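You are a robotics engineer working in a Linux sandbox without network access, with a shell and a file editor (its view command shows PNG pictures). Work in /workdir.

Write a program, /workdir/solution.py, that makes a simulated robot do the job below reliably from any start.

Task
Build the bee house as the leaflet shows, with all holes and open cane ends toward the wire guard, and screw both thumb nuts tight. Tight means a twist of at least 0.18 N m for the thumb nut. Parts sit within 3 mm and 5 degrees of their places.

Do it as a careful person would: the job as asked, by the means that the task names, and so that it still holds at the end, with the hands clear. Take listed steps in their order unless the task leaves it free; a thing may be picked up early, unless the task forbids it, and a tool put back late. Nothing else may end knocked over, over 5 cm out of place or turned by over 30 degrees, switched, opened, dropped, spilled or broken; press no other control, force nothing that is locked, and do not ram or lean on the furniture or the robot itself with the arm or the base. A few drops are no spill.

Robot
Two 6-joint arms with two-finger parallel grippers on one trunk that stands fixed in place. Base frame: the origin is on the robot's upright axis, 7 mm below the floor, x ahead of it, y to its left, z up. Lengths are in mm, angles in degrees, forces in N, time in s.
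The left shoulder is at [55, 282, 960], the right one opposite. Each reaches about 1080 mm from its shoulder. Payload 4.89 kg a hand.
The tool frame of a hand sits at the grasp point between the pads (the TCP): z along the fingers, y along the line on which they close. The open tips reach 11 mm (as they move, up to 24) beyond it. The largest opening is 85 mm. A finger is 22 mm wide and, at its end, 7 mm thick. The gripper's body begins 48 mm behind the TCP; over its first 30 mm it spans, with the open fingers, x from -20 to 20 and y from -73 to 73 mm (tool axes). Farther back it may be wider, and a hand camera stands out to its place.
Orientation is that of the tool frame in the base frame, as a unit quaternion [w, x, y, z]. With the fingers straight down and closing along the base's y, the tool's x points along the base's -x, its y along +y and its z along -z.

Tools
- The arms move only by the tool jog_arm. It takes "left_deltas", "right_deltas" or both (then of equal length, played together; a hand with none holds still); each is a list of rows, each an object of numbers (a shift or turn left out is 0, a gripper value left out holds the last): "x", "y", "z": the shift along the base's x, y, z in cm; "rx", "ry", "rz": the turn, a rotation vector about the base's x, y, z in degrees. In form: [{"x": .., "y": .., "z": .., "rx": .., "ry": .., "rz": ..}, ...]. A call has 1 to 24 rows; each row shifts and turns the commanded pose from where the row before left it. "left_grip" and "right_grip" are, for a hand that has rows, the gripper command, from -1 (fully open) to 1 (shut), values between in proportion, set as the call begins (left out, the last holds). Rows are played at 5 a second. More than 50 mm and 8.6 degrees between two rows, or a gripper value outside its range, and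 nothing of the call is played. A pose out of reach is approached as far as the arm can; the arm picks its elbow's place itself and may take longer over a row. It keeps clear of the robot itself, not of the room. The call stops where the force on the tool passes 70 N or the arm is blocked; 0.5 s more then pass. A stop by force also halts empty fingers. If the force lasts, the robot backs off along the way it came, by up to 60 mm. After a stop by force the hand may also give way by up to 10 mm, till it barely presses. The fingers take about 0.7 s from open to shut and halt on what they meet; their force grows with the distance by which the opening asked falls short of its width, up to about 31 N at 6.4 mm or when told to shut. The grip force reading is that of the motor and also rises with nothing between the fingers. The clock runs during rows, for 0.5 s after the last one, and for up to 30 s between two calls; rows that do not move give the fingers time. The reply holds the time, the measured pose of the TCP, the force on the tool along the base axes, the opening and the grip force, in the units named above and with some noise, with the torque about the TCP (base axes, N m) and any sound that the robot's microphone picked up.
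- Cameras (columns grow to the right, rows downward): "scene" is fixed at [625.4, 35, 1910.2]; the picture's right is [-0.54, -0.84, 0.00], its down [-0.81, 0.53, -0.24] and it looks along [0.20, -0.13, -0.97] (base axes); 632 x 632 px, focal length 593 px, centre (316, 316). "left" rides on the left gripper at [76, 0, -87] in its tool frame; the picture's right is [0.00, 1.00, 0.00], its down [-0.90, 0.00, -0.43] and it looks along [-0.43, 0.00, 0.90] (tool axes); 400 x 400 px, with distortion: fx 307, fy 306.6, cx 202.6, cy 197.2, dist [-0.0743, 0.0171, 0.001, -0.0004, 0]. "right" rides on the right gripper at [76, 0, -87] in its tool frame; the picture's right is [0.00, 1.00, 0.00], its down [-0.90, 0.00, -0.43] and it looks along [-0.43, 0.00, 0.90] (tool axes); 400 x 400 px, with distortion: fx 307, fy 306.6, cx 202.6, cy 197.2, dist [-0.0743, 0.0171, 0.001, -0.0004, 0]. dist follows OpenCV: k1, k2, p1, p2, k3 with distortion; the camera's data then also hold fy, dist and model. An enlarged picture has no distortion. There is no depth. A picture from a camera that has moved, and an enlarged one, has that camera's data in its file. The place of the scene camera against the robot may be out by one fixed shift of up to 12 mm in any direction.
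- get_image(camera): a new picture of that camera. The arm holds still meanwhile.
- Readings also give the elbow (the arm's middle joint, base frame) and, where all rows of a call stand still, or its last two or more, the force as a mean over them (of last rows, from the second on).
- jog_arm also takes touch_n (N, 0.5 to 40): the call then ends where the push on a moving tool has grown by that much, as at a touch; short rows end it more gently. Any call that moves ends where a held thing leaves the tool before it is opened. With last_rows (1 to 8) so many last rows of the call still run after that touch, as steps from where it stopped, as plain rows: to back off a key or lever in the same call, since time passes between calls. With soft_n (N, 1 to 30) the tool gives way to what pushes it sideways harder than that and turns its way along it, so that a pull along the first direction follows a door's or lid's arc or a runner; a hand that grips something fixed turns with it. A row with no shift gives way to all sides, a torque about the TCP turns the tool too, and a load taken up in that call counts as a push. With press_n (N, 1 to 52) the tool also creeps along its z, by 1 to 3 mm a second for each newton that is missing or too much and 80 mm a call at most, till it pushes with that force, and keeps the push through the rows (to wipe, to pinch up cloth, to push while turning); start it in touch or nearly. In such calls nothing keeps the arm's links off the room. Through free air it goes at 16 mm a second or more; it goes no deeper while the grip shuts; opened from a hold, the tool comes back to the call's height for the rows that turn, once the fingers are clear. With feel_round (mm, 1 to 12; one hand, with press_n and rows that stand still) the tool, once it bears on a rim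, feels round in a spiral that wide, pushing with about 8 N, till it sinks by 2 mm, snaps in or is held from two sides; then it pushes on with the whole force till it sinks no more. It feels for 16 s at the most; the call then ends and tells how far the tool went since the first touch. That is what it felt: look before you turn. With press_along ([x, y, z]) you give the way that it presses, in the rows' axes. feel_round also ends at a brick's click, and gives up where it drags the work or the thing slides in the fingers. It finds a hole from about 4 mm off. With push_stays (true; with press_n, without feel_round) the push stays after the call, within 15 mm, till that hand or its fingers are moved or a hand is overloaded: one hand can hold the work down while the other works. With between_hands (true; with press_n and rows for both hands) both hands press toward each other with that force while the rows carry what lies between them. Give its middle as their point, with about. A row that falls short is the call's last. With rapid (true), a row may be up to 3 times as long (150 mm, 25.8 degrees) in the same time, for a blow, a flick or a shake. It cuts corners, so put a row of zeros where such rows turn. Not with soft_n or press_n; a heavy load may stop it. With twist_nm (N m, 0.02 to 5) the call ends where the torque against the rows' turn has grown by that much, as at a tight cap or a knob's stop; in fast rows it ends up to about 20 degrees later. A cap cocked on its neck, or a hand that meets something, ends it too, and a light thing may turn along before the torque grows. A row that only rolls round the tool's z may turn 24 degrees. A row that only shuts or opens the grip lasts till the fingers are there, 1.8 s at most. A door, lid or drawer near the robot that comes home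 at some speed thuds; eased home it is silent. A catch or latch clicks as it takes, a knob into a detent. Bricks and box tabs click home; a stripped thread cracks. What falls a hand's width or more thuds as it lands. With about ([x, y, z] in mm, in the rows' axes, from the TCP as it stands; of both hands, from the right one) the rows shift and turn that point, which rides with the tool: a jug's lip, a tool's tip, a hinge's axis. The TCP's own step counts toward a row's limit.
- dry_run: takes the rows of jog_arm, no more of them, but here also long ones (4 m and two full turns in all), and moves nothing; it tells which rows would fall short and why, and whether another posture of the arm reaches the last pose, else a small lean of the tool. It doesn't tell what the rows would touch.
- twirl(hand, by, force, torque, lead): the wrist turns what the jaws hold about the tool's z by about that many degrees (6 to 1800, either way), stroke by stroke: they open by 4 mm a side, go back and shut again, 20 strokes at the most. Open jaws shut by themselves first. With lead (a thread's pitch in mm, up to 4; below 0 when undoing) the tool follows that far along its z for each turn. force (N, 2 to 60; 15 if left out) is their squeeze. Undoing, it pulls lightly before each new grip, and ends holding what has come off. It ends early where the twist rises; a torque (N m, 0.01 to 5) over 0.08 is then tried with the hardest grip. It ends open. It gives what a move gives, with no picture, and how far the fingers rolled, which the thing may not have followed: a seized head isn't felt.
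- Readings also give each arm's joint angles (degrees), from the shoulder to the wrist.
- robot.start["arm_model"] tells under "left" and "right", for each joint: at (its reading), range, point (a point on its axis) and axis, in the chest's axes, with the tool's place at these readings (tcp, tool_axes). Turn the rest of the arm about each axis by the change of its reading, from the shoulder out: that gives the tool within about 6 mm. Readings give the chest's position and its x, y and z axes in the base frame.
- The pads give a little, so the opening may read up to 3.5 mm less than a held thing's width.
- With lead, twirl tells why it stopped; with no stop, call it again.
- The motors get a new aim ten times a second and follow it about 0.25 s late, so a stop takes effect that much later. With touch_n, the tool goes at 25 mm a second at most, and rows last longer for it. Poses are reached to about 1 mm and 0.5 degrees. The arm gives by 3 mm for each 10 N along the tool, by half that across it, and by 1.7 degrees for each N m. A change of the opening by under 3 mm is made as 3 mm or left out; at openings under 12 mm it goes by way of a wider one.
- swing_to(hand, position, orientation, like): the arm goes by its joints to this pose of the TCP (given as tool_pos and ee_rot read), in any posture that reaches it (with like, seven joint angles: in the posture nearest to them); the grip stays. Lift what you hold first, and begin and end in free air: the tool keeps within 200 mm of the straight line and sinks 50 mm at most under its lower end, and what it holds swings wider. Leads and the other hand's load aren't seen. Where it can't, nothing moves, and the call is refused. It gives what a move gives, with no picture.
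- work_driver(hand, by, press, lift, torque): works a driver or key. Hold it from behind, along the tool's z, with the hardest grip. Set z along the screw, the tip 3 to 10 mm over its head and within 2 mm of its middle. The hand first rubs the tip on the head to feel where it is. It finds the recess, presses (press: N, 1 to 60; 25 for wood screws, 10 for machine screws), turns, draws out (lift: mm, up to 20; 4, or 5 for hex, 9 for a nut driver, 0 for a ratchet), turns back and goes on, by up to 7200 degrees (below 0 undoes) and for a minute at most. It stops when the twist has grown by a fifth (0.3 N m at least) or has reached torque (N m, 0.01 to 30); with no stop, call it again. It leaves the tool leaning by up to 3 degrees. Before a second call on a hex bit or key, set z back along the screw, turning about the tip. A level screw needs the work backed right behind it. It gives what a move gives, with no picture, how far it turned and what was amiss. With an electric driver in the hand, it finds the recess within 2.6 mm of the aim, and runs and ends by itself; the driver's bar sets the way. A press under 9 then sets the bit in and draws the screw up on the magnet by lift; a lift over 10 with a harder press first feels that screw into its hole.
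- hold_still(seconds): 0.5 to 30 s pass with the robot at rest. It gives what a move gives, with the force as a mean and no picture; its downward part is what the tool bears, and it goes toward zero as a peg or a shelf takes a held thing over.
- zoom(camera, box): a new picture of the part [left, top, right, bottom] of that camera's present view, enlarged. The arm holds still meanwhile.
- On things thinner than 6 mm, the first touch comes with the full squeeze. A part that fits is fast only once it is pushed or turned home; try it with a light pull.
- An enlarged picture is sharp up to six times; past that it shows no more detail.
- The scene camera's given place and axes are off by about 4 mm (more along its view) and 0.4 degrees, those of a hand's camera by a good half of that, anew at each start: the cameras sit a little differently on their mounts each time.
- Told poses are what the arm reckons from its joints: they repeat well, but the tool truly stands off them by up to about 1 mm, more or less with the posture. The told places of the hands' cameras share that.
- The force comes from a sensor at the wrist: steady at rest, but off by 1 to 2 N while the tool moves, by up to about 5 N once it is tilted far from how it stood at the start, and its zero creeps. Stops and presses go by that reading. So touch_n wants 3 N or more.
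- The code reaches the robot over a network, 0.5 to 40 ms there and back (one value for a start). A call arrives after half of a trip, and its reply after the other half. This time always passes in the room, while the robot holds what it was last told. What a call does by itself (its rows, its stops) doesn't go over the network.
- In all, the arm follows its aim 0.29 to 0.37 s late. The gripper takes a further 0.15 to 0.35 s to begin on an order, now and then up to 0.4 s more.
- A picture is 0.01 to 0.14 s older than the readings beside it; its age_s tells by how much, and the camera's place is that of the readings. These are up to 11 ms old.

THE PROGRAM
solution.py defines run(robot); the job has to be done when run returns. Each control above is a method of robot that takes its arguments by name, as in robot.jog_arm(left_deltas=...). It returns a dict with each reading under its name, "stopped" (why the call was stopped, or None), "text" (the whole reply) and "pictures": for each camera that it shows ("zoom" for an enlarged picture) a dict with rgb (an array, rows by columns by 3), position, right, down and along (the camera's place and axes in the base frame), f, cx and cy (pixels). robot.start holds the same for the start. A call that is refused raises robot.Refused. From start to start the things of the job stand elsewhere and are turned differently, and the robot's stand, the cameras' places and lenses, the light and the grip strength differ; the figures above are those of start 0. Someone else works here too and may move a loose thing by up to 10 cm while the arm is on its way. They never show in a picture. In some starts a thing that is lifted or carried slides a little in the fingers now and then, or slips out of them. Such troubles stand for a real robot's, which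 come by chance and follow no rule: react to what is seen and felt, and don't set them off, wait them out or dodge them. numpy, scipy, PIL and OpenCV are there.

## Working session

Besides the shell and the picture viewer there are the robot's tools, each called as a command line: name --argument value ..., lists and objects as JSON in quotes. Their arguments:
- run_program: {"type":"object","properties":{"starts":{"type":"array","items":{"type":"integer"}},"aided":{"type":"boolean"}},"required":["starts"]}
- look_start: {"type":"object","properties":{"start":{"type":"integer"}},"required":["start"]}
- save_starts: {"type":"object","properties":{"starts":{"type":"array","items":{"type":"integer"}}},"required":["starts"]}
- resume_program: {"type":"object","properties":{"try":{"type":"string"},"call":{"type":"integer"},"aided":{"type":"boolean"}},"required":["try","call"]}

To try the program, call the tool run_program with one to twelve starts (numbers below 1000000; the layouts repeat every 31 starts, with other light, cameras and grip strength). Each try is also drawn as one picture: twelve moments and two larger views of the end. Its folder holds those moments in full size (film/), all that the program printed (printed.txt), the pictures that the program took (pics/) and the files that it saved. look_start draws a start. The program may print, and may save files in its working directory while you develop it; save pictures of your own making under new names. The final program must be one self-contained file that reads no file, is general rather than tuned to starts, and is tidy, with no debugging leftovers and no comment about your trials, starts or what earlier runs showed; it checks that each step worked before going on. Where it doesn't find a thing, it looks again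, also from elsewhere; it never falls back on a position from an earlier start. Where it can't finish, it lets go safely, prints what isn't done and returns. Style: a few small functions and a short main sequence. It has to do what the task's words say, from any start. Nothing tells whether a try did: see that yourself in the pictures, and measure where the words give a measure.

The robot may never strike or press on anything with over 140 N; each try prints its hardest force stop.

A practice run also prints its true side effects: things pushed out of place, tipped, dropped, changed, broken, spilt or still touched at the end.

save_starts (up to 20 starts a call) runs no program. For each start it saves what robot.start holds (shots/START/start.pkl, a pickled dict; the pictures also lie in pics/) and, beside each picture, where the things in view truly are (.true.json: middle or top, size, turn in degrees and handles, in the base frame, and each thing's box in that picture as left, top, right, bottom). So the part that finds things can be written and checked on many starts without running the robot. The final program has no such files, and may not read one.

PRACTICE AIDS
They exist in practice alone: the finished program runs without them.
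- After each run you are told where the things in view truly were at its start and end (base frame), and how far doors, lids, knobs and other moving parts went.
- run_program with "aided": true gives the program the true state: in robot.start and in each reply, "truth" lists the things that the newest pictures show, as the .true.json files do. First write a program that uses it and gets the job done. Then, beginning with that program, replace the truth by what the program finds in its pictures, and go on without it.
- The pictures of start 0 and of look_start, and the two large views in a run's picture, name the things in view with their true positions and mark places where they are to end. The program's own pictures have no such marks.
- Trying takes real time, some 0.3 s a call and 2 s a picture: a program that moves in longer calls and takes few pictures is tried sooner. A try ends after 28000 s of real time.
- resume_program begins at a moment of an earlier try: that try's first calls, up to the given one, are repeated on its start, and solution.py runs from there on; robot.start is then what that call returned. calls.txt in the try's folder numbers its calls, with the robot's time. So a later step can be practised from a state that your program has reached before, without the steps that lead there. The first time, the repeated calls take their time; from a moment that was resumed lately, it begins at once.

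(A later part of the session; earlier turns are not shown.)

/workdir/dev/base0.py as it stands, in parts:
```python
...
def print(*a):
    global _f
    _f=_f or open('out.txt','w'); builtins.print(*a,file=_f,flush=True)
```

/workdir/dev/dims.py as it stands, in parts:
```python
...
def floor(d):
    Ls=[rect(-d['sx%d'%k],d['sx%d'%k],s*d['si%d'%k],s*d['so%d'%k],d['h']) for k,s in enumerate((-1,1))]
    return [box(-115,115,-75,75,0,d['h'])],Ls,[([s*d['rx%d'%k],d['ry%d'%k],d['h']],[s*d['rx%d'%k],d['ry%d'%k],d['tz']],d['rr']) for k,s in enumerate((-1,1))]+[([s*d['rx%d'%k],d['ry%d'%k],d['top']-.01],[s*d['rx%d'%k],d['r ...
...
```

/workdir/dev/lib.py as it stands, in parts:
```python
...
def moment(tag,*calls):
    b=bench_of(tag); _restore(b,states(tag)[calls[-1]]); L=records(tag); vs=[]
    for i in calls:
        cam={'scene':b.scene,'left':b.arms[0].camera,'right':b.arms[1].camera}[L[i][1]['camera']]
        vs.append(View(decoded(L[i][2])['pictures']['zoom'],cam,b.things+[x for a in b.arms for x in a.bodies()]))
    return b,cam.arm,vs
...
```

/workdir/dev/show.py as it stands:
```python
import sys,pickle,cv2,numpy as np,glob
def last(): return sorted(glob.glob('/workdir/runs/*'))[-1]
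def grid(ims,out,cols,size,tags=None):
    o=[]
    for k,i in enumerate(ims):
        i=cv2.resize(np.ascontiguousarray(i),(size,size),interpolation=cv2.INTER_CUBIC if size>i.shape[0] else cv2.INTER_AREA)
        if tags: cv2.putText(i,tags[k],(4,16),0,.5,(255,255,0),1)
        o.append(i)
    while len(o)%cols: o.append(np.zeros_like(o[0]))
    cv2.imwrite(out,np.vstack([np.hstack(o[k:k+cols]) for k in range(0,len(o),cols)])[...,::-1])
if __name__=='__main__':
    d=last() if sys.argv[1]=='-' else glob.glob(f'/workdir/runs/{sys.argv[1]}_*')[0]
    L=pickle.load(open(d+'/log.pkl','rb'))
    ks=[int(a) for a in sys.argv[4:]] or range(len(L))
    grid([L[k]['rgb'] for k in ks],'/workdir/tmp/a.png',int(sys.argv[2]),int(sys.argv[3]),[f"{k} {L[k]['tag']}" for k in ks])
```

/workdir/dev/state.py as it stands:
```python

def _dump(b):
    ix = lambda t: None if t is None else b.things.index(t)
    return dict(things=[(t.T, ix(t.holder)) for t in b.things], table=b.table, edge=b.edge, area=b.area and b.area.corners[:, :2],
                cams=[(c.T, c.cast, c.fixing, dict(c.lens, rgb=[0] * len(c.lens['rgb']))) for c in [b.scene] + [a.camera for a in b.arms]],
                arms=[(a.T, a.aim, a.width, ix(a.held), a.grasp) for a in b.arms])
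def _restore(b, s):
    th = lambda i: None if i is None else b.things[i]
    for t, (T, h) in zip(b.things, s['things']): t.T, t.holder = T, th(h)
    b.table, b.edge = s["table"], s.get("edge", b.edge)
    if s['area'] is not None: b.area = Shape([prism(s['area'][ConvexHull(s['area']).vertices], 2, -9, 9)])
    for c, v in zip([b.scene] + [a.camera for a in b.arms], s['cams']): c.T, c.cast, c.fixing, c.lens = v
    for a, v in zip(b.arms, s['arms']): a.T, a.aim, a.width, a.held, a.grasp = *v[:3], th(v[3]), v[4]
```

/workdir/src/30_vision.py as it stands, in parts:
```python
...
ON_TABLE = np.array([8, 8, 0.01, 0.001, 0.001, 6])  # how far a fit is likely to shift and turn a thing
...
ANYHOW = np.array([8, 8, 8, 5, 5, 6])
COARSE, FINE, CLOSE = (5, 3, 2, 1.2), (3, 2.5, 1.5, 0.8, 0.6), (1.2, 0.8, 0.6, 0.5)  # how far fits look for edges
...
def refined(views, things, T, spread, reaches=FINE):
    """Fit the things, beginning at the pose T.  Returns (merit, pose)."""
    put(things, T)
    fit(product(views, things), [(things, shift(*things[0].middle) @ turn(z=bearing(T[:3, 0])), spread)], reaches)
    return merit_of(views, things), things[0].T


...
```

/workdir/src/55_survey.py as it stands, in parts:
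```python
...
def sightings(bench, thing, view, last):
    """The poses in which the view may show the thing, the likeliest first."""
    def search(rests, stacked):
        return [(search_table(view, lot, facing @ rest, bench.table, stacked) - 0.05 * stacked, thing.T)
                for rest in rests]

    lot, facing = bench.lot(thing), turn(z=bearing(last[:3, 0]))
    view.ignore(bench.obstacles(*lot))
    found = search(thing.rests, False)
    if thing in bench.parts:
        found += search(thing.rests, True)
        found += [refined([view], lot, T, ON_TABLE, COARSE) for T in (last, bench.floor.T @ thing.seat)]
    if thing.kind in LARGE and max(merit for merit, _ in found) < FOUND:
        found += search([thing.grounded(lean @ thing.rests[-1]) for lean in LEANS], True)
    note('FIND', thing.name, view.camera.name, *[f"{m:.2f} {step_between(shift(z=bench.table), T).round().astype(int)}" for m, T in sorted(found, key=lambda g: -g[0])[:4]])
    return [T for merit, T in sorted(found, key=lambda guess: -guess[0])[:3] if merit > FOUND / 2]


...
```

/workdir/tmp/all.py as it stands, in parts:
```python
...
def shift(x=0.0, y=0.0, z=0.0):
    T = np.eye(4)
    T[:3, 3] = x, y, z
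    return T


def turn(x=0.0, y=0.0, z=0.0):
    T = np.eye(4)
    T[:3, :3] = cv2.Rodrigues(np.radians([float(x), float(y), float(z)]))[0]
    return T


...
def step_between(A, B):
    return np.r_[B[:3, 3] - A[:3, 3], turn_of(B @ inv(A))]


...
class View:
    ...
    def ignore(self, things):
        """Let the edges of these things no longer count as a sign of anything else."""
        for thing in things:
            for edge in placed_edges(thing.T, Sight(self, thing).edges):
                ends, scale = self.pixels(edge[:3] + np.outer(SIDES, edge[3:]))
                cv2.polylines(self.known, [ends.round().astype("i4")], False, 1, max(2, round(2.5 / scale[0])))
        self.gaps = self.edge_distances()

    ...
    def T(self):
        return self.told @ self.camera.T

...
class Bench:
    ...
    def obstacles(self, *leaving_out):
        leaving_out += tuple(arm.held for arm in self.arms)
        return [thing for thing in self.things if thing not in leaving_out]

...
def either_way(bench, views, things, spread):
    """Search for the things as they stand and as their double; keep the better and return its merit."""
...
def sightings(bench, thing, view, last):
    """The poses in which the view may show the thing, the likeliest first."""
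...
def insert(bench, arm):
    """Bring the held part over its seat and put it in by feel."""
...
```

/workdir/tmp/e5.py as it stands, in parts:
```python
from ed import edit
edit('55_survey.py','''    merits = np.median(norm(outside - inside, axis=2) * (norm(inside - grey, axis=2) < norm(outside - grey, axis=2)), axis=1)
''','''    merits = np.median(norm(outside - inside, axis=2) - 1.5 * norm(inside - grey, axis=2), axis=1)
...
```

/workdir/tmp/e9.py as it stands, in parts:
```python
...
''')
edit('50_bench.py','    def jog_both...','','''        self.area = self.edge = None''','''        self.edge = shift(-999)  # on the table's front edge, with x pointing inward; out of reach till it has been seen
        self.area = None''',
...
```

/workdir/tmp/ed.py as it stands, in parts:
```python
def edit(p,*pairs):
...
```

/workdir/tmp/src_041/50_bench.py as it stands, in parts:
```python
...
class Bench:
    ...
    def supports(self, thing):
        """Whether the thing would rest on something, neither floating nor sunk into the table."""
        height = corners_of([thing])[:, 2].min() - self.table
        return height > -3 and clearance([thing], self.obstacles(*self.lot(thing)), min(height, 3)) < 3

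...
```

```bash
cd /workdir/tmp && python - <<'E'
from ed import edit
edit('55_survey.py', "found += [refined([view], lot, T, ON_TABLE, COARSE) for T in (last, bench.floor.T @ thing.seat)]", "found += [refined([view], lot, T, ANYHOW, COARSE) for T in (last, bench.floor.T @ thing.seat)]")
edit('50_bench.py', "return height > -3 and", "return height > -6 and")
E
cat ed.py | head -30; cd ..; grep -n "height > \|ANYHOW, COARSE" src/*; cat dev/lib.py; cat src/30_vision.py | sed -n 230,332p
```

```text
def edit(p,*pairs):
    p='/workdir/src/'+p; s=open(p).read()
    for a,b in zip(pairs[::2],pairs[1::2]):
        if '...' in a and a.count('\n')==0 and a.startswith(('def ','    def ')):
            i=s.index(a.split('...')[0]); ind=len(a)-len(a.lstrip())
            import re
            m=re.search(r'\n\n+(?= {0,%d}\S)'%ind,s[i:]); j=i+m.start() if m else len(s.rstrip('\n'))
            s=s[:i]+b.strip('\n')+s[j:] if b else s[:i].rstrip('\n')+s[j:]
        else:
            assert s.count(a)==1,(p,s.count(a),a); s=s.replace(a,b)
    open(p,'w').write(s)
src/30_vision.py:332:    return keep_best(things, [(merit, thing.T), refined(views, things, start, ANYHOW, COARSE)])
src/50_bench.py:63:        return height > -6 and clearance([thing], self.obstacles(*self.lot(thing)), min(height, 3)) < 3
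src/55_survey.py:70:        found += [refined([view], lot, T, ANYHOW, COARSE) for T in (last, bench.floor.T @ thing.seat)]
import sys,glob,pickle,time; sys.path.insert(0,'/workdir/dev')
exec(compile(''.join(open(f).read() for f in sorted(glob.glob('/workdir/src/*.py'))),'/workdir/tmp/all.py','exec'))
open('/workdir/tmp/all.py','w').write(''.join(open(f).read() for f in sorted(glob.glob('/workdir/src/*.py'))))
from tr import truth; from mont import load
from show import grid as tiles, last
np.set_printoptions(suppress=True,precision=2,linewidth=200)
def overlay(view,things,size=800):
    k=size/view.size[0]; im=cv2.resize(view.image,(size,size),interpolation=cv2.INTER_CUBIC).clip(0,255).astype('u1')
    for t in things:
        if t.T is None: continue
        s=Sight(view,t)
        if len(s.edges)<3: continue
        s.match(.8)
        for q,h in zip(view.pixels(placed(t.T,s.edges[:,:3]))[0],s.hits()): cv2.circle(im,tuple((((q+.5)*k-.5)*16).astype(int)),20,(0,255,255) if h else (255,0,255),-1,cv2.LINE_AA,4)
    return im
def note(*a): print(*a)
def rundir(tag):
    if tag=='-': return last()
    return sorted(glob.glob(f'/workdir/runs/{tag}'.replace(':','_start')) or glob.glob(f'/workdir/runs/{tag}_*') or glob.glob(f'/workdir/runs/*_{tag}'))[-1]
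def records(tag):
    out=[]
    with open(rundir(tag)+'/rec.pkl','rb') as f:
        while True:
            try: out.append(pickle.load(f))
            except EOFError: return out
def decoded(r): return dict(r,pictures={c:dict(p,rgb=cv2.imdecode(p['rgb'],1)) for c,p in r['pictures'].items()})
class End(BaseException): pass
class Replay:
    class Refused(Exception): pass
    def __init__(s,tag,stop=None):
        s.L=records(tag); s.start=decoded(s.L[0][2]); s.i=0; s.stop=stop or len(s.L)-1
    def __getattr__(s,n):
        def call(**k):
            if s.i>=s.stop: raise End
            s.i+=1
            if s.L[s.i][0]!=n: print('diverged at',s.i,n,s.L[s.i][0]); raise End
            return decoded(s.L[s.i][2])
        return call
def all_views(tag,only=None):
    r=Replay(tag); b=Bench(r); out=[]; TR=[]
    for i,(n,k,rep) in enumerate(r.L):
        for x in rep.get('truth') or []:
            if not any(y['name']==x['name'] and y['centre']==x['centre'] for y in TR): TR.append(x)
        if 'left_tool_pos' in rep:
            for a in b.arms: a.read(rep)
        if n=='zoom' and (only is None or i in only):
            cam={'scene':b.scene,'left':b.arms[0].camera,'right':b.arms[1].camera}[k['camera']]
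            v=View(decoded(rep)['pictures']['zoom'],cam,b.things+[x for a in b.arms for x in a.bodies()]); v.i=i
            if cam.arm: v.tool,v.w=cam.arm.T,cam.arm.width
            out.append(v)
    return b,out,TR
def vec(T): return np.r_[T[:3,3],turn_of(T)]
def layout(s):
    class R: start=load(s)
    b=Bench(R); TR=truth(s); used=[]
    for t in b.things: t.T=None
    for t in b.things:
        for x in TR:
            if t.name.split()[-1] in x['name'] and abs(x['size'][2]-(t.shape.high-t.shape.low)[2])<1.6 and x not in used:
                used.append(x); t.T=shift(*x['centre'])@turn(z=x['yaw'])@shift(*-t.shape.middle); break
    C=pickle.load(open(f'/workdir/tmp/coarse{s}.pkl','rb')); D=dict(C)
    off=np.median([t.T[:3,3]-D[t.name][:3,3] for t in b.of_kind('tray','floor') if D[t.name] is not None and t.T is not None],0); b.table=740+off[2]
    for t in b.things:
        for i,(n,T) in enumerate(C):
            if n==t.name and T is not None and t.T is None: t.T=shift(*off)@T; C[i]=(n,None); break
    b.leaflet.T=b.leaflet.T@turn(z=90)
    cs=[c for c in b.of_kind('cane') if c.T is not None]
    if len(cs)==9: b.rack.T=shift(*np.mean([c.T[:2,3] for c in cs],0),b.table)@turn(z=bearing(cs[0].T[:3,0]))
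    g,p=b.of_kind('panel')
    if p.T is not None:
        k=np.sign((b.stand.T[:3,3]-p.T[:3,3])@p.T[:3,1]) if b.stand.T is not None else -1
        g.T=p.T@shift(y=44*k); b.stand.T=p.T@shift(0,22*k,-6)
    for c in cs: c.holder=b.rack
    g.holder=p.holder=b.stand
    for a in b.arms: a.T=a.aim=a.home
    keep=b.things; b.things=[t for t in keep if t.T is not None]; b.mark_area(); b.things=keep
    for t in b.things: t.T=np.eye(4) if t.T is None else t.T
    return b
exec(open('/workdir/dev/state.py').read())
def states(tag):
    out={}
    with open(rundir(tag)+'/states.pkl','rb') as f:
        while True:
            try: i,s=pickle.load(f); out[i]=s
            except EOFError: return out
records=lru_cache(4)(records); states=lru_cache(4)(states)
@lru_cache(4)
def bench_of(tag): return Bench(Replay(tag))
def moment(tag,*calls):
    b=bench_of(tag); _restore(b,states(tag)[calls[-1]]); L=records(tag); vs=[]
    for i in calls:
        cam={'scene':b.scene,'left':b.arms[0].camera,'right':b.arms[1].camera}[L[i][1]['camera']]
        vs.append(View(decoded(L[i][2])['pictures']['zoom'],cam,b.things+[x for a in b.arms for x in a.bodies()]))
    return b,cam.arm,vs
def restate(tag):
    ns={}; src=open(rundir(tag)+'/solution.py').read().split('# ---- development recorder')[0]; exec(src,ns); ns['note']=lambda *a:None
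    r=Replay(tag); look=ns['Bench'].look; f=open(rundir(tag)+'/states.pkl','wb')
    def looked(b,*a,**k):
        v=look(b,*a,**k); pickle.dump((r.i,_dump(b)),f); f.flush(); return v
    ns['Bench'].look=looked
    try: ns['run'](r)
    except (End,Exception) as e: print('ended',r.i,repr(e))
restore=_restore
    """For each shift, how well the edges lie within slack of like edges in the picture."""
    there = placed_edges(shift(*shifts.mean(0)), edges)
    ways = np.round(bearing(view.ways(there).T) / 15).astype(int) % 12
    gaps = view.read(view.gaps, ways, edges[:, :3] + shifts[:, None], 999) * view.pixels(there[:, :3])[1]
    return np.maximum(0, 1 - gaps / slack).sum(1) / (len(edges) + 1)


def guesses(views, things, poses, shifts, slack):
    """Score the things at each pose and shift by colours and edges; the best shift of each pose."""
    found = []
    for T in poses:
        seen = [(view, *features(things, T, view.T[:3, 3] - shifts.mean(0))) for view in views]
        tints = np.hstack([view.read(view.masks, colours, dots + shifts[:, None], 0.5)
                           for view, _, dots, colours in seen])
        tint = tints.sum(1) / max(1, tints.shape[1])
        likely = np.flatnonzero(tint > max(0.5, tint.max() - 0.25))
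        if len(likely):
            by_edges = sum(edge_score(view, edges, shifts[likely], slack) for view, edges, _, _ in seen)
            score = tint[likely] ** 2 * by_edges
            found.append((score.max(), shift(*shifts[likely[score.argmax()]]) @ T))
    return found


def keep_best(things, found):
    """Leave the things at the best of some (merit, pose) and return that merit."""
    merit, T = max(found, key=lambda guess: guess[0], default=(0.0, things[0].T))
    put(things, T)
    return merit


def refined(views, things, T, spread, reaches=FINE):
    """Fit the things, beginning at the pose T.  Returns (merit, pose)."""
    put(things, T)
    fit(product(views, things), [(things, shift(*things[0].middle) @ turn(z=bearing(T[:3, 0])), spread)], reaches)
    return merit_of(views, things), things[0].T


def best_guess(views, things, found, spread=ON_TABLE, reaches=COARSE):
    """Fit the best few guesses, leave the things at the best of those and return its merit."""
    chosen, corners = [], things[0].shape.corners
    for _, T in sorted(found, key=lambda guess: -guess[0]):
        if len(chosen) < 4 and all(abs(placed(T - other, corners)).max() > 10 for other in chosen):
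            chosen.append(T)
    return keep_best(things, [refined(views, things, T, spread, reaches) for T in chosen])


def grid(xs, ys, zs=(0.0,)):
    return np.stack(np.meshgrid(xs, ys, zs), -1).reshape(-1, 3).astype(float)


def likely_places(view, thing, rest, table, stacked):
    """Where the thing's colour shows over the bare table or, if stacked, on top of other things."""
    step = 3 if thing.kind in ("nut", "cane") else 5
    heights = table + np.arange(0, 170 if stacked else 1, 2 * step)
    places = grid(np.arange(400, 1300, step), np.arange(-830, 830, step), heights)
    tops = places + UP * np.median(placed(rest, thing.spots)[:, 2])
    main = np.flatnonzero(np.bincount(thing.colours) > len(thing.colours) / 4)
    mask = cv2.dilate(view.masks[main].any(0).astype("u1"), np.ones((5, 5)))
    likely = view.read(mask[None], 0, tops, 0) > 0
    places, tops = places[likely], tops[likely]
    gaps = np.full(len(places), 99.0)
    for other in view.things:
        near = norm(places - other.middle, axis=1) < other.shape.radius + 50
        if other.name not in ("robot", "leaflet"):
            gaps[near] = np.minimum(gaps[near], other.shape.distance(placed(inv(other.T), places[near])))
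    likely = (places[:, 2] == table) | (gaps < 0.3 * thing.shape.radius) if stacked else gaps > 5
    likely[likely] = view.shows(tops[likely], thing)
    return places[likely]


def search_table(view, things, rest, table, stacked=False):
    """Search all of the table that the view shows, away from the things that are known already."""
    first = things[0]
    span = 180 if first.kind in ("roof", "floor", "tray", "holder") else 360
    if first.kind == "nut" and abs(rest[2, 2]) > 0.5:
        span = 1
    poses = [turn(z=yaw - 90) @ rest for yaw in range(0, span, 4)]
    put(things, NOWHERE)
    places = likely_places(view, first, rest, table, stacked)
    cells = np.unique(places // [200, 200, 9999], axis=0, return_inverse=True)[1].ravel()
    groups = [places[cells == cell] for cell in set(cells) if (cells == cell).sum() > 6]
    found = [guess for group in groups for guess in guesses([view], things, poses, group, 8)]
    return best_guess([view], things, found, ANYHOW if stacked else ON_TABLE)


def search_near(views, things, spread=ON_TABLE):
    """Search level, within 35 mm of where the things are thought to be."""
    poses = [moved(things[0].T, np.r_[0, 0, 0, 0, 0, yaw]) for yaw in np.arange(-6, 7, 2)]
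    offsets = np.linspace(-35, 35, 29)
    return best_guess(views, things, guesses(views, things, poses, grid(offsets, offsets), 6), spread)


def search_freely(views, things):
    """Search at any height and tilt, by ever smaller random steps."""
    thing, start, random = things[0], things[0].T, np.random.default_rng(0)
    middle, angles = shift(*thing.shape.middle), {"cane": [22, 0, 14], "nut": [25, 25, 0]}.get(thing.kind, [18, 18, 18])
    for size in (1, 1, 0.7, 0.5, 0.35, 0.25, 0.15):
        turns = np.vstack([0 * UP, random.uniform(-size, size, (30, 3)) * angles])
        poses = [thing.T @ middle @ turn(*t) @ inv(middle) for t in turns]
        found = guesses(views, things, poses, random.uniform(-size, size, (1500, 3)) * 25, 1 + 8 * size)
        keep_best(things, found)
    merit = best_guess(views, things, found, ANYHOW)
    return keep_best(things, [(merit, thing.T), refined(views, things, start, ANYHOW, COARSE)])
```

```bash
cd /workdir && cat > tmp/t.py <<'E'
import sys; sys.path.insert(0,"/workdir/dev")
from lib import *
def cur(b): return next(p for p in b.parts if p.holder is not b.floor)
b,_,vs=moment('041:272',81); t=cur(b); t.T=shift(893.6,-327.45,b.table+177.7)@turn(z=-9.3)
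print([step_between(shift(z=b.table),T) for T in sightings(b,t,vs[0],t.T)])
b,_,vs=moment('041:260',519); t=cur(b); print(t.name, step_between(shift(z=b.table),b.floor.T@t.seat))
print([step_between(shift(z=b.table),T) for T in sightings(b,t,vs[0],t.T)])
b,_,vs=moment('041:262',359,361); t=cur(b)
for v in vs: v.ignore(b.obstacles(t))
print(either_way(b,vs,[t],ANYHOW),step_between(shift(z=b.table),t.T))
E
python tmp/t.py
```

```text
FIND green tray scene 0.89 [ 894 -330  163    1    7   -9] 0.43 [ 925 -383   25    3    4   -8] 0.18 [ 931 -420    0    0    0  -10] 0.03 [ 900 -342    5   -1   -2   -6]
[array([ 894.38, -329.66,  162.54,    0.6 ,    7.4 ,   -9.4 ]), array([ 925.45, -382.61,   24.72,    2.9 ,    4.05,   -8.33])]
wire guard [ 839.02   98.77   12.62   -0.04   -0.12 -171.37]
FIND wire guard scene 0.40 [ 828   85   27   -4   -7 -170] 0.25 [855 131  -4  18  -7   8] 0.24 [819 130   5  90   7   7] 0.18 [778  82 127   7  93  21]
[array([ 827.55,   84.6 ,   27.07,   -4.15,   -6.75, -170.25]), array([854.74, 130.76,  -3.55,  18.3 ,  -7.11,   7.81]), array([818.63, 129.64,   4.5 ,  89.81,   6.88,   6.88])]
either [0.88 0.69 0.69 0.52 0.68 0.54 0.87 0.55 0.88]
0.8775659229208924 [ 600.36 -213.83    8.58   -3.43   -7.51   86.98]
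```

```bash
cd /workdir/tmp && python - <<'E'
from ed import edit
edit('55_survey.py', "        found += [refined([view], lot, T, ANYHOW, COARSE) for T in (last, bench.floor.T @ thing.seat)]", 
"""        found += [refined([view], lot, last, ANYHOW, COARSE),
                  refined([view], lot, bench.floor.T @ thing.seat, ON_TABLE, COARSE)]""")
E
cd ..; python tmp/t.py; dev/build.sh final; python dev/unused.py; awk 'length>120' solution.py; grep -n "note\|truth" solution.py; cp solution.py tmp/solution_042.py; cp -r src tmp/src_042; ls runs | tail -8
```

```text
FIND green tray scene 0.89 [ 894 -330  163    1    7   -9] 0.43 [ 925 -383   25    3    4   -8] 0.18 [ 931 -420    0    0    0  -10] 0.05 [ 895 -335   24    0    0   -6]
[array([ 894.38, -329.66,  162.54,    0.6 ,    7.4 ,   -9.4 ]), array([ 925.45, -382.61,   24.72,    2.9 ,    4.05,   -8.33])]
wire guard [ 839.02   98.77   12.62   -0.04   -0.12 -171.37]
FIND wire guard scene 0.46 [ 837   98   13    0    0 -171] 0.24 [819 130   5  90   7   7] 0.18 [ 841  100  153   -2   22 -170] 0.09 [726 -13  12   0  -1 -99]
[array([ 837.25,   97.98,   12.62,   -0.04,   -0.12, -171.29]), array([818.63, 129.64,   4.5 ,  89.81,   6.88,   6.88])]
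either [0.88 0.69 0.69 0.52 0.68 0.54 0.87 0.55 0.88]
0.8775659229208924 [ 600.36 -213.83    8.58   -3.43   -7.51   86.98]
1918 solution.py
unused run
long fit 24
041_start253
041_start254
041_start260
041_start262
041_start265
041_start267
041_start269
041_start272
```

run_program --starts '[271,273,274,275,276,277,278,279,280,281,282,283]'

```text
start 271: the program ran to its end; ended at 2180 s after 930 calls; force stops 0; side effects: none; picture: runs/042_start271/film.png
truly, at the start (base frame, mm): bee house floor middle [903.0, -406.0, 819.0], turned -92.0 degrees; nest tray middle [885.0, -82.0, 753.0], turned -100.0 degrees; drilled block middle [661.0, -792.0, 748.0], turned 165.0 degrees; drilled block middle [681.0, -579.0, 748.0], turned 170.0 degrees; nest tray middle [1016.0, -117.0, 746.0], turned -101.0 degrees; thick bamboo cane middle [748.0, -246.0, 745.0], turned -111.0 degrees; thick bamboo cane middle [723.0, -307.0, 745.0], turned -111.0 degrees; thick bamboo cane middle [699.0, -369.0, 745.0], turned 69.0 degrees; thick bamboo cane middle [674.0, -433.0, 745.0], turned -111.0 degrees; nest tray middle [754.0, -40.0, 743.0], turned -93.0 degrees; thin bamboo cane middle [759.0, -218.0, 743.0], turned -111.0 degrees; thin bamboo cane middle [735.0, -279.0, 743.0], turned 69.0 degrees; thin bamboo cane middle [710.0, -341.0, 743.0], turned -111.0 degrees; thin bamboo cane middle [686.0, -402.0, 743.0], turned -111.0 degrees; thin bamboo cane middle [662.0, -463.0, 743.0], turned -111.0 degrees; back panel middle [998.0, 132.0, 792.0], turned -41.0 degrees
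truly, at the end (base frame, mm): bee house floor middle [870.0, -405.0, 819.0], turned -103.0 degrees; nest tray middle [869.0, -406.0, 777.0], turned -104.0 degrees; nest tray middle [869.0, -405.0, 814.0], turned -103.0 degrees; thick bamboo cane middle [865.0, -422.0, 815.0], turned -104.0 degrees; nest tray middle [870.0, -405.0, 841.0], turned -103.0 degrees; thin bamboo cane middle [863.0, -433.0, 843.0], turned -104.0 degrees; thin bamboo cane middle [857.0, -462.0, 843.0], turned -103.0 degrees; back panel middle [926.0, -419.0, 798.0], turned 77.0 degrees; wire guard middle [814.0, -391.0, 798.0], turned 76.0 degrees; bee house roof middle [871.0, -405.0, 874.0], turned 76.0 degrees; thumb nut middle [891.0, -317.0, 903.0], turned -89.0 degrees; thumb nut middle [849.0, -494.0, 903.0], turned -22.0 degrees; cane board middle [710.0, -341.0, 736.0], turned -111.0 degrees
At the yellow tray: something slipped out of the right hand.
At the roof: something slipped out of the right hand.
At the thumb nut: something slipped out of the right hand.
At the thumb nut: there is no clear way for the right arm.
At the thumb nut: there is no clear way for the right arm.
At the thumb nut: there is no clear way for the right arm.
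The bee house is built and both thumb nuts are tight.

start 273: the program ran to its end; ended at 2093 s after 898 calls; force stops 0; side effects: none; picture: runs/042_start273/film.png
truly, at the start (base frame, mm): bee house floor middle [910.0, -277.0, 838.0], turned 32.0 degrees; nest tray middle [839.0, -9.0, 772.0], turned -92.0 degrees; drilled block middle [784.0, -446.0, 767.0], turned 89.0 degrees; drilled block middle [668.0, -502.0, 767.0], turned -94.0 degrees; nest tray middle [985.0, -32.0, 765.0], turned -93.0 degrees; thick bamboo cane middle [668.0, -185.0, 765.0], turned -96.0 degrees; thick bamboo cane middle [661.0, -251.0, 765.0], turned -96.0 degrees; thick bamboo cane middle [653.0, -317.0, 765.0], turned 84.0 degrees; thick bamboo cane middle [646.0, -386.0, 765.0], turned -96.0 degrees; nest tray middle [704.0, -11.0, 762.0], turned -96.0 degrees; thin bamboo cane middle [671.0, -155.0, 762.0], turned -96.0 degrees; thin bamboo cane middle [664.0, -221.0, 762.0], turned 84.0 degrees; thin bamboo cane middle [657.0, -287.0, 762.0], turned -96.0 degrees; thin bamboo cane middle [649.0, -352.0, 762.0], turned -96.0 degrees; thin bamboo cane middle [642.0, -418.0, 762.0], turned -96.0 degrees; back panel middle [908.0, 223.0, 811.0], turned -42.0 degrees
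truly, at the end (base frame, mm): bee house floor middle [909.0, -275.0, 838.0], turned 32.0 degrees; nest tray middle [909.0, -274.0, 796.0], turned -148.0 degrees; nest tray middle [908.0, -274.0, 833.0], turned -148.0 degrees; thick bamboo cane middle [894.0, -284.0, 835.0], turned -148.0 degrees; nest tray middle [908.0, -275.0, 860.0], turned -148.0 degrees; thin bamboo cane middle [883.0, -290.0, 862.0], turned -148.0 degrees; back panel middle [939.0, -325.0, 817.0], turned 32.0 degrees; wire guard middle [878.0, -226.0, 817.0], turned 32.0 degrees; bee house roof middle [908.0, -275.0, 894.0], turned 32.0 degrees; thumb nut middle [986.0, -227.0, 922.0], turned -42.0 degrees; thumb nut middle [832.0, -324.0, 922.0], turned 25.0 degrees; cane board middle [657.0, -286.0, 755.0], turned -96.0 degrees
At the thin cane: something slipped out of the right hand.
At the wire guard: something slipped out of the left hand.
The bee house is built and both thumb nuts are tight.

start 274: the program ran to its end; ended at 2087 s after 890 calls; force stops 0; side effects: none; picture: runs/042_start274/film.png
truly, at the start (base frame, mm): bee house floor middle [933.0, -227.0, 838.0], turned 121.0 degrees; nest tray middle [873.0, 54.0, 771.0], turned -92.0 degrees; drilled block middle [664.0, -538.0, 766.0], turned 155.0 degrees; drilled block middle [671.0, -691.0, 766.0], turned -72.0 degrees; nest tray middle [1013.0, 33.0, 764.0], turned -102.0 degrees; thick bamboo cane middle [740.0, -153.0, 764.0], turned -103.0 degrees; thick bamboo cane middle [726.0, -218.0, 764.0], turned -103.0 degrees; thick bamboo cane middle [712.0, -282.0, 764.0], turned 77.0 degrees; thick bamboo cane middle [697.0, -350.0, 764.0], turned -103.0 degrees; nest tray middle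 [749.0, 69.0, 761.0], turned -96.0 degrees; thin bamboo cane middle [747.0, -124.0, 761.0], turned -103.0 degrees; thin bamboo cane middle [733.0, -188.0, 761.0], turned 77.0 degrees; thin bamboo cane middle [718.0, -252.0, 761.0], turned -103.0 degrees; thin bamboo cane middle [704.0, -317.0, 761.0], turned -103.0 degrees; thin bamboo cane middle [690.0, -381.0, 761.0], turned -103.0 degrees; back panel middle [929.0, 278.0, 810.0], turned -28.0 degrees
truly, at the end (base frame, mm): bee house floor middle [921.0, -228.0, 838.0], turned 131.0 degrees; nest tray middle [921.0, -228.0, 795.0], turned -48.0 degrees; nest tray middle [920.0, -228.0, 832.0], turned -49.0 degrees; thick bamboo cane middle [932.0, -241.0, 834.0], turned -49.0 degrees; nest tray middle [921.0, -228.0, 859.0], turned -49.0 degrees; thin bamboo cane middle [939.0, -250.0, 861.0], turned -49.0 degrees; thin bamboo cane middle [960.0, -272.0, 861.0], turned -49.0 degrees; back panel middle [965.0, -189.0, 816.0], turned -49.0 degrees; wire guard middle [877.0, -266.0, 816.0], turned -49.0 degrees; bee house roof middle [922.0, -228.0, 893.0], turned 131.0 degrees; thumb nut middle [861.0, -160.0, 921.0], turned 50.0 degrees; thumb nut middle [982.0, -296.0, 921.0], turned -112.0 degrees; cane board middle [718.0, -251.0, 754.0], turned -103.0 degrees
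At the thin cane: something slipped out of the right hand.
At the thin cane: something slipped out of the right hand.
At the roof: something slipped out of the right hand.
The bee house is built and both thumb nuts are tight.

start 275: the program ran to its end; ended at 1907 s after 826 calls; force stops 0; side effects: none; picture: runs/042_start275/film.png
truly, at the start (base frame, mm): bee house floor middle [871.0, -154.0, 832.0], turned 178.0 degrees; nest tray middle [812.0, 121.0, 765.0], turned -96.0 degrees; drilled block middle [620.0, -370.0, 760.0], turned -88.0 degrees; drilled block middle [601.0, -492.0, 760.0], turned -23.0 degrees; nest tray middle [951.0, 59.0, 758.0], turned -95.0 degrees; thick bamboo cane middle [666.0, -50.0, 758.0], turned -100.0 degrees; thick bamboo cane middle [654.0, -115.0, 758.0], turned -100.0 degrees; thick bamboo cane middle [642.0, -180.0, 758.0], turned 80.0 degrees; thick bamboo cane middle [630.0, -248.0, 758.0], turned -100.0 degrees; nest tray middle [686.0, 157.0, 756.0], turned -93.0 degrees; thin bamboo cane middle [672.0, -20.0, 756.0], turned -100.0 degrees; thin bamboo cane middle [660.0, -85.0, 756.0], turned 80.0 degrees; thin bamboo cane middle [648.0, -150.0, 756.0], turned -100.0 degrees; thin bamboo cane middle [636.0, -215.0, 756.0], turned -100.0 degrees; thin bamboo cane middle [624.0, -280.0, 756.0], turned -100.0 degrees; back panel middle [900.0, 314.0, 804.0], turned 4.0 degrees
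truly, at the end (base frame, mm): bee house floor middle [869.0, -154.0, 832.0], turned 178.0 degrees; nest tray middle [869.0, -153.0, 789.0], turned 178.0 degrees; nest tray middle [869.0, -153.0, 826.0], turned 178.0 degrees; thick bamboo cane middle [818.0, -152.0, 828.0], turned 178.0 degrees; thick bamboo cane middle [853.0, -153.0, 828.0], turned 178.0 degrees; nest tray middle [869.0, -153.0, 854.0], turned 178.0 degrees; thin bamboo cane middle [811.0, -152.0, 856.0], turned 178.0 degrees; thin bamboo cane middle [927.0, -157.0, 856.0], turned 178.0 degrees; thin bamboo cane middle [840.0, -153.0, 856.0], turned 178.0 degrees; back panel middle [868.0, -212.0, 810.0], turned -2.0 degrees; wire guard middle [871.0, -96.0, 810.0], turned -2.0 degrees; bee house roof middle [869.0, -154.0, 887.0], turned 178.0 degrees; thumb nut middle [778.0, -151.0, 916.0], turned 179.0 degrees; thumb nut middle [960.0, -157.0, 916.0], turned -14.0 degrees; cane board middle [648.0, -152.0, 749.0], turned -100.0 degrees
At the thumb nut: something slipped out of the right hand.
The bee house is built and both thumb nuts are tight.

start 276: the program ran to its end; ended at 2016 s after 879 calls; force stops 0; side effects: none; picture: runs/042_start276/film.png
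truly, at the start (base frame, mm): bee house floor middle [896.0, -123.0, 830.0], turned -96.0 degrees; nest tray middle [877.0, 136.0, 763.0], turned -90.0 degrees; drilled block middle [722.0, -406.0, 758.0], turned -77.0 degrees; drilled block middle [778.0, -502.0, 758.0], turned -84.0 degrees; nest tray middle [1033.0, 134.0, 756.0], turned -90.0 degrees; thick bamboo cane middle [738.0, -64.0, 756.0], turned -97.0 degrees; thick bamboo cane middle [730.0, -130.0, 756.0], turned -97.0 degrees; thick bamboo cane middle [722.0, -195.0, 756.0], turned 83.0 degrees; thick bamboo cane middle [714.0, -264.0, 756.0], turned -97.0 degrees; nest tray middle [729.0, 123.0, 754.0], turned -89.0 degrees; thin bamboo cane middle [741.0, -34.0, 754.0], turned -97.0 degrees; thin bamboo cane middle [734.0, -100.0, 754.0], turned 83.0 degrees; thin bamboo cane middle [726.0, -165.0, 754.0], turned -97.0 degrees; thin bamboo cane middle [718.0, -231.0, 754.0], turned -97.0 degrees; thin bamboo cane middle [710.0, -296.0, 754.0], turned -97.0 degrees; back panel middle [846.0, 355.0, 802.0], turned -24.0 degrees
truly, at the end (base frame, mm): bee house floor middle [896.0, -122.0, 830.0], turned -96.0 degrees; nest tray middle [896.0, -122.0, 787.0], turned -96.0 degrees; nest tray middle [897.0, -122.0, 824.0], turned -96.0 degrees; nest tray middle [897.0, -122.0, 852.0], turned -96.0 degrees; back panel middle [954.0, -129.0, 808.0], turned 84.0 degrees; wire guard middle [839.0, -116.0, 808.0], turned -96.0 degrees; bee house roof middle [897.0, -121.0, 885.0], turned -96.0 degrees; thumb nut middle [906.0, -32.0, 913.0], turned 87.0 degrees; thumb nut middle [887.0, -213.0, 913.0], turned -30.0 degrees
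At the yellow tray: something slipped out of the left hand.
At the yellow tray: something slipped out of the left hand.
The bee house is built and both thumb nuts are tight.

start 277: the program ran to its end; ended at 2325 s after 998 calls; force stops 0; side effects: none; picture: runs/042_start277/film.png
truly, at the start (base frame, mm): bee house floor middle [912.0, -111.0, 835.0], turned 95.0 degrees; nest tray middle [860.0, 127.0, 768.0], turned -88.0 degrees; drilled block middle [806.0, -540.0, 763.0], turned 177.0 degrees; drilled block middle [802.0, -391.0, 763.0], turned -17.0 degrees; nest tray middle [990.0, 130.0, 761.0], turned -91.0 degrees; thick bamboo cane middle [756.0, -63.0, 761.0], turned -97.0 degrees; thick bamboo cane middle [747.0, -129.0, 761.0], turned -97.0 degrees; thick bamboo cane middle [739.0, -194.0, 761.0], turned 83.0 degrees; thick bamboo cane middle [730.0, -263.0, 761.0], turned -97.0 degrees; nest tray middle [734.0, 150.0, 759.0], turned -88.0 degrees; thin bamboo cane middle [760.0, -33.0, 759.0], turned -97.0 degrees; thin bamboo cane middle [751.0, -99.0, 759.0], turned 83.0 degrees; thin bamboo cane middle [743.0, -164.0, 759.0], turned -97.0 degrees; thin bamboo cane middle [734.0, -230.0, 759.0], turned -97.0 degrees; thin bamboo cane middle [726.0, -295.0, 759.0], turned -97.0 degrees; back panel middle [982.0, 358.0, 807.0], turned -32.0 degrees
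truly, at the end (base frame, mm): bee house floor middle [878.0, -131.0, 835.0], turned 83.0 degrees; nest tray middle [878.0, -132.0, 792.0], turned -97.0 degrees; nest tray middle [878.0, -132.0, 829.0], turned -97.0 degrees; thick bamboo cane middle [875.0, -150.0, 831.0], turned -97.0 degrees; nest tray middle [878.0, -132.0, 857.0], turned -97.0 degrees; thin bamboo cane middle [874.0, -161.0, 859.0], turned -97.0 degrees; thin bamboo cane middle [869.0, -190.0, 859.0], turned -97.0 degrees; back panel middle [935.0, -139.0, 813.0], turned 83.0 degrees; wire guard middle [821.0, -123.0, 813.0], turned -97.0 degrees; bee house roof middle [878.0, -131.0, 890.0], turned -97.0 degrees; thumb nut middle [867.0, -221.0, 919.0], turned -166.0 degrees; thumb nut middle [890.0, -41.0, 919.0], turned -1.0 degrees
The bee house is built and both thumb nuts are tight.

start 278: the program ran to its end; ended at 1947 s after 900 calls; force stops 0; side effects: none; picture: runs/042_start278/film.png
truly, at the start (base frame, mm): bee house floor middle [886.0, -285.0, 819.0], turned -180.0 degrees; nest tray middle [864.0, 38.0, 752.0], turned -98.0 degrees; drilled block middle [633.0, -411.0, 747.0], turned 84.0 degrees; drilled block middle [609.0, -547.0, 747.0], turned -71.0 degrees; nest tray middle [1015.0, 29.0, 745.0], turned -109.0 degrees; thick bamboo cane middle [681.0, -96.0, 745.0], turned -96.0 degrees; thick bamboo cane middle [674.0, -161.0, 745.0], turned -96.0 degrees; thick bamboo cane middle [667.0, -227.0, 745.0], turned 84.0 degrees; thick bamboo cane middle [660.0, -296.0, 745.0], turned -96.0 degrees; nest tray middle [726.0, 91.0, 742.0], turned 89.0 degrees; thin bamboo cane middle [684.0, -66.0, 742.0], turned -96.0 degrees; thin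 bamboo cane middle [677.0, -131.0, 742.0], turned 84.0 degrees; thin bamboo cane middle [671.0, -197.0, 742.0], turned -96.0 degrees; thin bamboo cane middle [664.0, -263.0, 742.0], turned -96.0 degrees; thin bamboo cane middle [657.0, -328.0, 742.0], turned -96.0 degrees; back panel middle [1009.0, 251.0, 791.0], turned -26.0 degrees
truly, at the end (base frame, mm): bee house floor middle [885.0, -284.0, 819.0], turned -180.0 degrees; nest tray middle [886.0, -283.0, 776.0], turned -180.0 degrees; nest tray middle [886.0, -283.0, 813.0], turned -180.0 degrees; thick bamboo cane middle [868.0, -283.0, 815.0], turned -180.0 degrees; thick bamboo cane middle [903.0, -282.0, 815.0], turned -180.0 degrees; thick bamboo cane middle [833.0, -284.0, 815.0], turned -180.0 degrees; nest tray middle [885.0, -283.0, 840.0], turned -179.0 degrees; thin bamboo cane middle [857.0, -283.0, 842.0], turned -179.0 degrees; thin bamboo cane middle [827.0, -285.0, 842.0], turned -179.0 degrees; thin bamboo cane middle [885.0, -283.0, 842.0], turned -179.0 degrees; back panel middle [886.0, -341.0, 797.0], turned 0.0 degrees; wire guard middle [885.0, -226.0, 797.0], turned 0.0 degrees; bee house roof middle [885.0, -284.0, 874.0], turned -179.0 degrees; thumb nut middle [794.0, -284.0, 902.0], turned -134.0 degrees; thumb nut middle [976.0, -283.0, 902.0], turned -165.0 degrees; cane board middle [671.0, -196.0, 735.0], turned -96.0 degrees
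The bee house is built and both thumb nuts are tight.

start 279: the program ran to its end; ended at 1972 s after 870 calls; force stops 0; side effects: none; picture: runs/042_start279/film.png
truly, at the start (base frame, mm): bee house floor middle [912.0, -150.0, 834.0], turned 90.0 degrees; nest tray middle [867.0, 122.0, 767.0], turned -86.0 degrees; drilled block middle [727.0, -415.0, 762.0], turned -97.0 degrees; drilled block middle [700.0, -532.0, 762.0], turned -97.0 degrees; nest tray middle [1042.0, 167.0, 760.0], turned 1.0 degrees; thick bamboo cane middle [725.0, -81.0, 760.0], turned -86.0 degrees; thick bamboo cane middle [729.0, -147.0, 760.0], turned -86.0 degrees; thick bamboo cane middle [733.0, -213.0, 760.0], turned 94.0 degrees; thick bamboo cane middle [737.0, -282.0, 760.0], turned -86.0 degrees; nest tray middle [735.0, 101.0, 757.0], turned -84.0 degrees; thin bamboo cane middle [723.0, -51.0, 757.0], turned -86.0 degrees; thin bamboo cane middle [727.0, -117.0, 757.0], turned 94.0 degrees; thin bamboo cane middle [731.0, -183.0, 757.0], turned -86.0 degrees; thin bamboo cane middle [735.0, -249.0, 757.0], turned -86.0 degrees; thin bamboo cane middle [739.0, -315.0, 757.0], turned -86.0 degrees; back panel middle [953.0, 354.0, 806.0], turned 27.0 degrees
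truly, at the end (base frame, mm): bee house floor middle [901.0, -171.0, 834.0], turned 114.0 degrees; nest tray middle [901.0, -171.0, 791.0], turned -66.0 degrees; nest tray middle [902.0, -171.0, 828.0], turned -66.0 degrees; nest tray middle [901.0, -170.0, 855.0], turned -66.0 degrees; back panel middle [954.0, -148.0, 812.0], turned -66.0 degrees; wire guard middle [849.0, -195.0, 812.0], turned -66.0 degrees; bee house roof middle [901.0, -170.0, 889.0], turned 114.0 degrees; thumb nut middle [864.0, -88.0, 917.0], turned -47.0 degrees; thumb nut middle [938.0, -254.0, 917.0], turned -135.0 degrees
At the thumb nut: the fingers missed the thumb nut.
The bee house is built and both thumb nuts are tight.

start 280: the program ran to its end; ended at 1966 s after 855 calls; force stops 0; side effects: none; picture: runs/042_start280/film.png
truly, at the start (base frame, mm): bee house floor middle [908.0, -198.0, 826.0], turned 6.0 degrees; nest tray middle [825.0, 41.0, 759.0], turned -94.0 degrees; drilled block middle [665.0, -461.0, 754.0], turned -173.0 degrees; drilled block middle [871.0, -658.0, 754.0], turned -141.0 degrees; nest tray middle [977.0, 79.0, 752.0], turned -94.0 degrees; thick bamboo cane middle [699.0, -134.0, 752.0], turned -93.0 degrees; thick bamboo cane middle [695.0, -200.0, 752.0], turned -93.0 degrees; thick bamboo cane middle [691.0, -266.0, 752.0], turned 87.0 degrees; thick bamboo cane middle [687.0, -335.0, 752.0], turned -93.0 degrees; nest tray middle [690.0, 41.0, 749.0], turned -86.0 degrees; thin bamboo cane middle [701.0, -104.0, 749.0], turned -93.0 degrees; thin bamboo cane middle [697.0, -170.0, 749.0], turned 87.0 degrees; thin bamboo cane middle [693.0, -236.0, 749.0], turned -93.0 degrees; thin bamboo cane middle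 [689.0, -302.0, 749.0], turned -93.0 degrees; thin bamboo cane middle [685.0, -368.0, 749.0], turned -93.0 degrees; back panel middle [786.0, 253.0, 798.0], turned -9.0 degrees
truly, at the end (base frame, mm): bee house floor middle [884.0, -178.0, 826.0], turned -17.0 degrees; nest tray middle [884.0, -178.0, 783.0], turned -17.0 degrees; nest tray middle [884.0, -179.0, 820.0], turned -17.0 degrees; nest tray middle [883.0, -178.0, 847.0], turned -17.0 degrees; thin bamboo cane middle [911.0, -188.0, 849.0], turned -18.0 degrees; back panel middle [900.0, -122.0, 804.0], turned -17.0 degrees; wire guard middle [865.0, -233.0, 804.0], turned -17.0 degrees; bee house roof middle [883.0, -179.0, 881.0], turned 163.0 degrees; thumb nut middle [797.0, -150.0, 909.0], turned -14.0 degrees; thumb nut middle [970.0, -205.0, 909.0], turned -171.0 degrees; cane board middle [693.0, -236.0, 742.0], turned -94.0 degrees
The bee house is built and both thumb nuts are tight.

start 281: the program ran to its end; ended at 1890 s after 863 calls; force stops 0; side effects: none; picture: runs/042_start281/film.png
truly, at the start (base frame, mm): bee house floor middle [881.0, -168.0, 828.0], turned -95.0 degrees; nest tray middle [834.0, 157.0, 761.0], turned -97.0 degrees; drilled block middle [674.0, -352.0, 756.0], turned 98.0 degrees; drilled block middle [674.0, -459.0, 756.0], turned -70.0 degrees; nest tray middle [977.0, 156.0, 754.0], turned -93.0 degrees; thick bamboo cane middle [718.0, -35.0, 754.0], turned -90.0 degrees; thick bamboo cane middle [718.0, -101.0, 754.0], turned -90.0 degrees; thick bamboo cane middle [718.0, -167.0, 754.0], turned 90.0 degrees; thick bamboo cane middle [719.0, -237.0, 754.0], turned -90.0 degrees; nest tray middle [697.0, 148.0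, 752.0], turned -92.0 degrees; thin bamboo cane middle [718.0, -5.0, 752.0], turned -90.0 degrees; thin bamboo cane middle [718.0, -71.0, 752.0], turned 90.0 degrees; thin bamboo cane middle [718.0, -137.0, 752.0], turned -90.0 degrees; thin bamboo cane middle [718.0, -203.0, 752.0], turned -90.0 degrees; thin bamboo cane middle [719.0, -269.0, 752.0], turned -90.0 degrees; back panel middle [835.0, 369.0, 801.0], turned 5.0 degrees
truly, at the end (base frame, mm): bee house floor middle [881.0, -167.0, 828.0], turned -95.0 degrees; nest tray middle [880.0, -167.0, 785.0], turned -95.0 degrees; nest tray middle [881.0, -167.0, 822.0], turned -95.0 degrees; thick bamboo cane middle [879.0, -185.0, 824.0], turned -95.0 degrees; thick bamboo cane middle [882.0, -149.0, 824.0], turned -95.0 degrees; nest tray middle [881.0, -166.0, 850.0], turned -95.0 degrees; thin bamboo cane middle [878.0, -195.0, 852.0], turned -95.0 degrees; thin bamboo cane middle [877.0, -224.0, 852.0], turned -95.0 degrees; thin bamboo cane middle [880.0, -167.0, 852.0], turned -95.0 degrees; back panel middle [938.0, -171.0, 807.0], turned 85.0 degrees; wire guard middle [823.0, -161.0, 807.0], turned -95.0 degrees; bee house roof middle [881.0, -166.0, 883.0], turned -95.0 degrees; thumb nut middle [873.0, -258.0, 912.0], turned -163.0 degrees; thumb nut middle [888.0, -76.0, 912.0], turned -36.0 degrees
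At the blue tray: the blue tray is not where it was.
The bee house is built and both thumb nuts are tight.

start 282: the program ran to its end; ended at 1770 s after 804 calls; force stops 0; side effects: none; picture: runs/042_start282/film.png
truly, at the start (base frame, mm): bee house floor middle [883.0, 127.0, 831.0], turned -177.0 degrees; nest tray middle [757.0, 327.0, 764.0], turned -74.0 degrees; drilled block middle [725.0, -173.0, 759.0], turned -85.0 degrees; drilled block middle [750.0, -313.0, 759.0], turned -119.0 degrees; nest tray middle [911.0, 370.0, 757.0], turned -75.0 degrees; thick bamboo cane middle [675.0, 124.0, 757.0], turned -81.0 degrees; thick bamboo cane middle [686.0, 58.0, 757.0], turned -81.0 degrees; thick bamboo cane middle [696.0, -7.0, 757.0], turned 99.0 degrees; thick bamboo cane middle [707.0, -75.0, 757.0], turned -81.0 degrees; nest tray middle [632.0, 297.0, 755.0], turned -78.0 degrees; thin bamboo cane middle [671.0, 154.0, 755.0], turned -81.0 degrees; thin bamboo cane middle [681.0, 88.0, 755.0], turned 99.0 degrees; thin bamboo cane middle [691.0, 23.0, 755.0], turned -81.0 degrees; thin bamboo cane middle [702.0, -42.0, 755.0], turned -81.0 degrees; thin bamboo cane middle [712.0, -107.0, 755.0], turned -81.0 degrees; back panel middle [776.0, 572.0, 804.0], turned 1.0 degrees
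truly, at the end (base frame, mm): bee house floor middle [884.0, 128.0, 831.0], turned -177.0 degrees; nest tray middle [884.0, 129.0, 788.0], turned -177.0 degrees; nest tray middle [884.0, 129.0, 825.0], turned -177.0 degrees; nest tray middle [883.0, 129.0, 853.0], turned -177.0 degrees; back panel middle [886.0, 70.0, 810.0], turned 3.0 degrees; wire guard middle [880.0, 186.0, 810.0], turned 2.0 degrees; bee house roof middle [883.0, 129.0, 886.0], turned -178.0 degrees; thumb nut middle [974.0, 132.0, 915.0], turned -128.0 degrees; thumb nut middle [793.0, 124.0, 915.0], turned -38.0 degrees; panel stand middle [777.0, 550.0, 752.0], turned -89.0 degrees
The bee house is built and both thumb nuts are tight.

start 283: the program ran to its end; ended at 1480 s after 585 calls; force stops 0; side effects: none; picture: runs/042_start283/film.png
truly, at the start (base frame, mm): bee house floor middle [942.0, -41.0, 830.0], turned -106.0 degrees; nest tray middle [815.0, 242.0, 763.0], turned -79.0 degrees; drilled block middle [847.0, -290.0, 758.0], turned -79.0 degrees; drilled block middle [828.0, -385.0, 758.0], turned -90.0 degrees; nest tray middle [940.0, 291.0, 756.0], turned -69.0 degrees; thick bamboo cane middle [726.0, 32.0, 756.0], turned -79.0 degrees; thick bamboo cane middle [739.0, -32.0, 756.0], turned -79.0 degrees; thick bamboo cane middle [751.0, -97.0, 756.0], turned 101.0 degrees; thick bamboo cane middle [764.0, -165.0, 756.0], turned -79.0 degrees; nest tray middle [668.0, 210.0, 754.0], turned -77.0 degrees; thin bamboo cane middle [721.0, 62.0, 754.0], turned -79.0 degrees; thin bamboo cane middle [733.0, -3.0, 754.0], turned 101.0 degrees; thin bamboo cane middle [746.0, -67.0, 754.0], turned -79.0 degrees; thin bamboo cane middle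 [758.0, -132.0, 754.0], turned -79.0 degrees; thin bamboo cane middle [771.0, -197.0, 754.0], turned -79.0 degrees; back panel middle [681.0, 429.0, 802.0], turned 0.0 degrees
truly, at the end (base frame, mm): bee house floor middle [921.0, -41.0, 830.0], turned -106.0 degrees; nest tray middle [921.0, -41.0, 787.0], turned -106.0 degrees; drilled block middle [910.0, -75.0, 790.0], turned -105.0 degrees; drilled block middle [930.0, -6.0, 790.0], turned -106.0 degrees; nest tray middle [921.0, -42.0, 824.0], turned -106.0 degrees; thick bamboo cane middle [935.0, 9.0, 826.0], turned -105.0 degrees; thick bamboo cane middle [916.0, -58.0, 826.0], turned -105.0 degrees; thick bamboo cane middle [908.0, -93.0, 826.0], turned -106.0 degrees; nest tray middle [921.0, -42.0, 852.0], turned -106.0 degrees; thin bamboo cane middle [937.0, 14.0, 854.0], turned -106.0 degrees; thin bamboo cane middle [907.0, -97.0, 854.0], turned -106.0 degrees; thin bamboo cane middle [928.0, -15.0, 854.0], turned -106.0 degrees; thin bamboo cane middle [913.0, -69.0, 854.0], turned -106.0 degrees; thin bamboo cane middle [921.0, -42.0, 854.0], turned -105.0 degrees; back panel middle [681.0, 429.0, 802.0], turned 0.0 degrees; wire guard middle [681.0, 385.0, 802.0], turned 0.0 degrees
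At the drilled block: something slipped out of the right hand.
At the thin cane: the thin cane does not go into its place.
At the wire guard: the right arm stopped short (None).
At the wire guard: the right arm stopped short (None).
At the wire guard: the right arm stopped short (None).
At the wire guard: the right arm stopped short (None).
At the wire guard: the right arm stopped short (None).
At the wire guard: the right arm stopped short (None).
Stopping, as every attempt at the wire guard failed. Not done: install wire guard, install back panel, install roof, install thumb nut, install thumb nut, tighten thumb nut, tighten thumb nut, tighten thumb nut, tighten thumb nut
```

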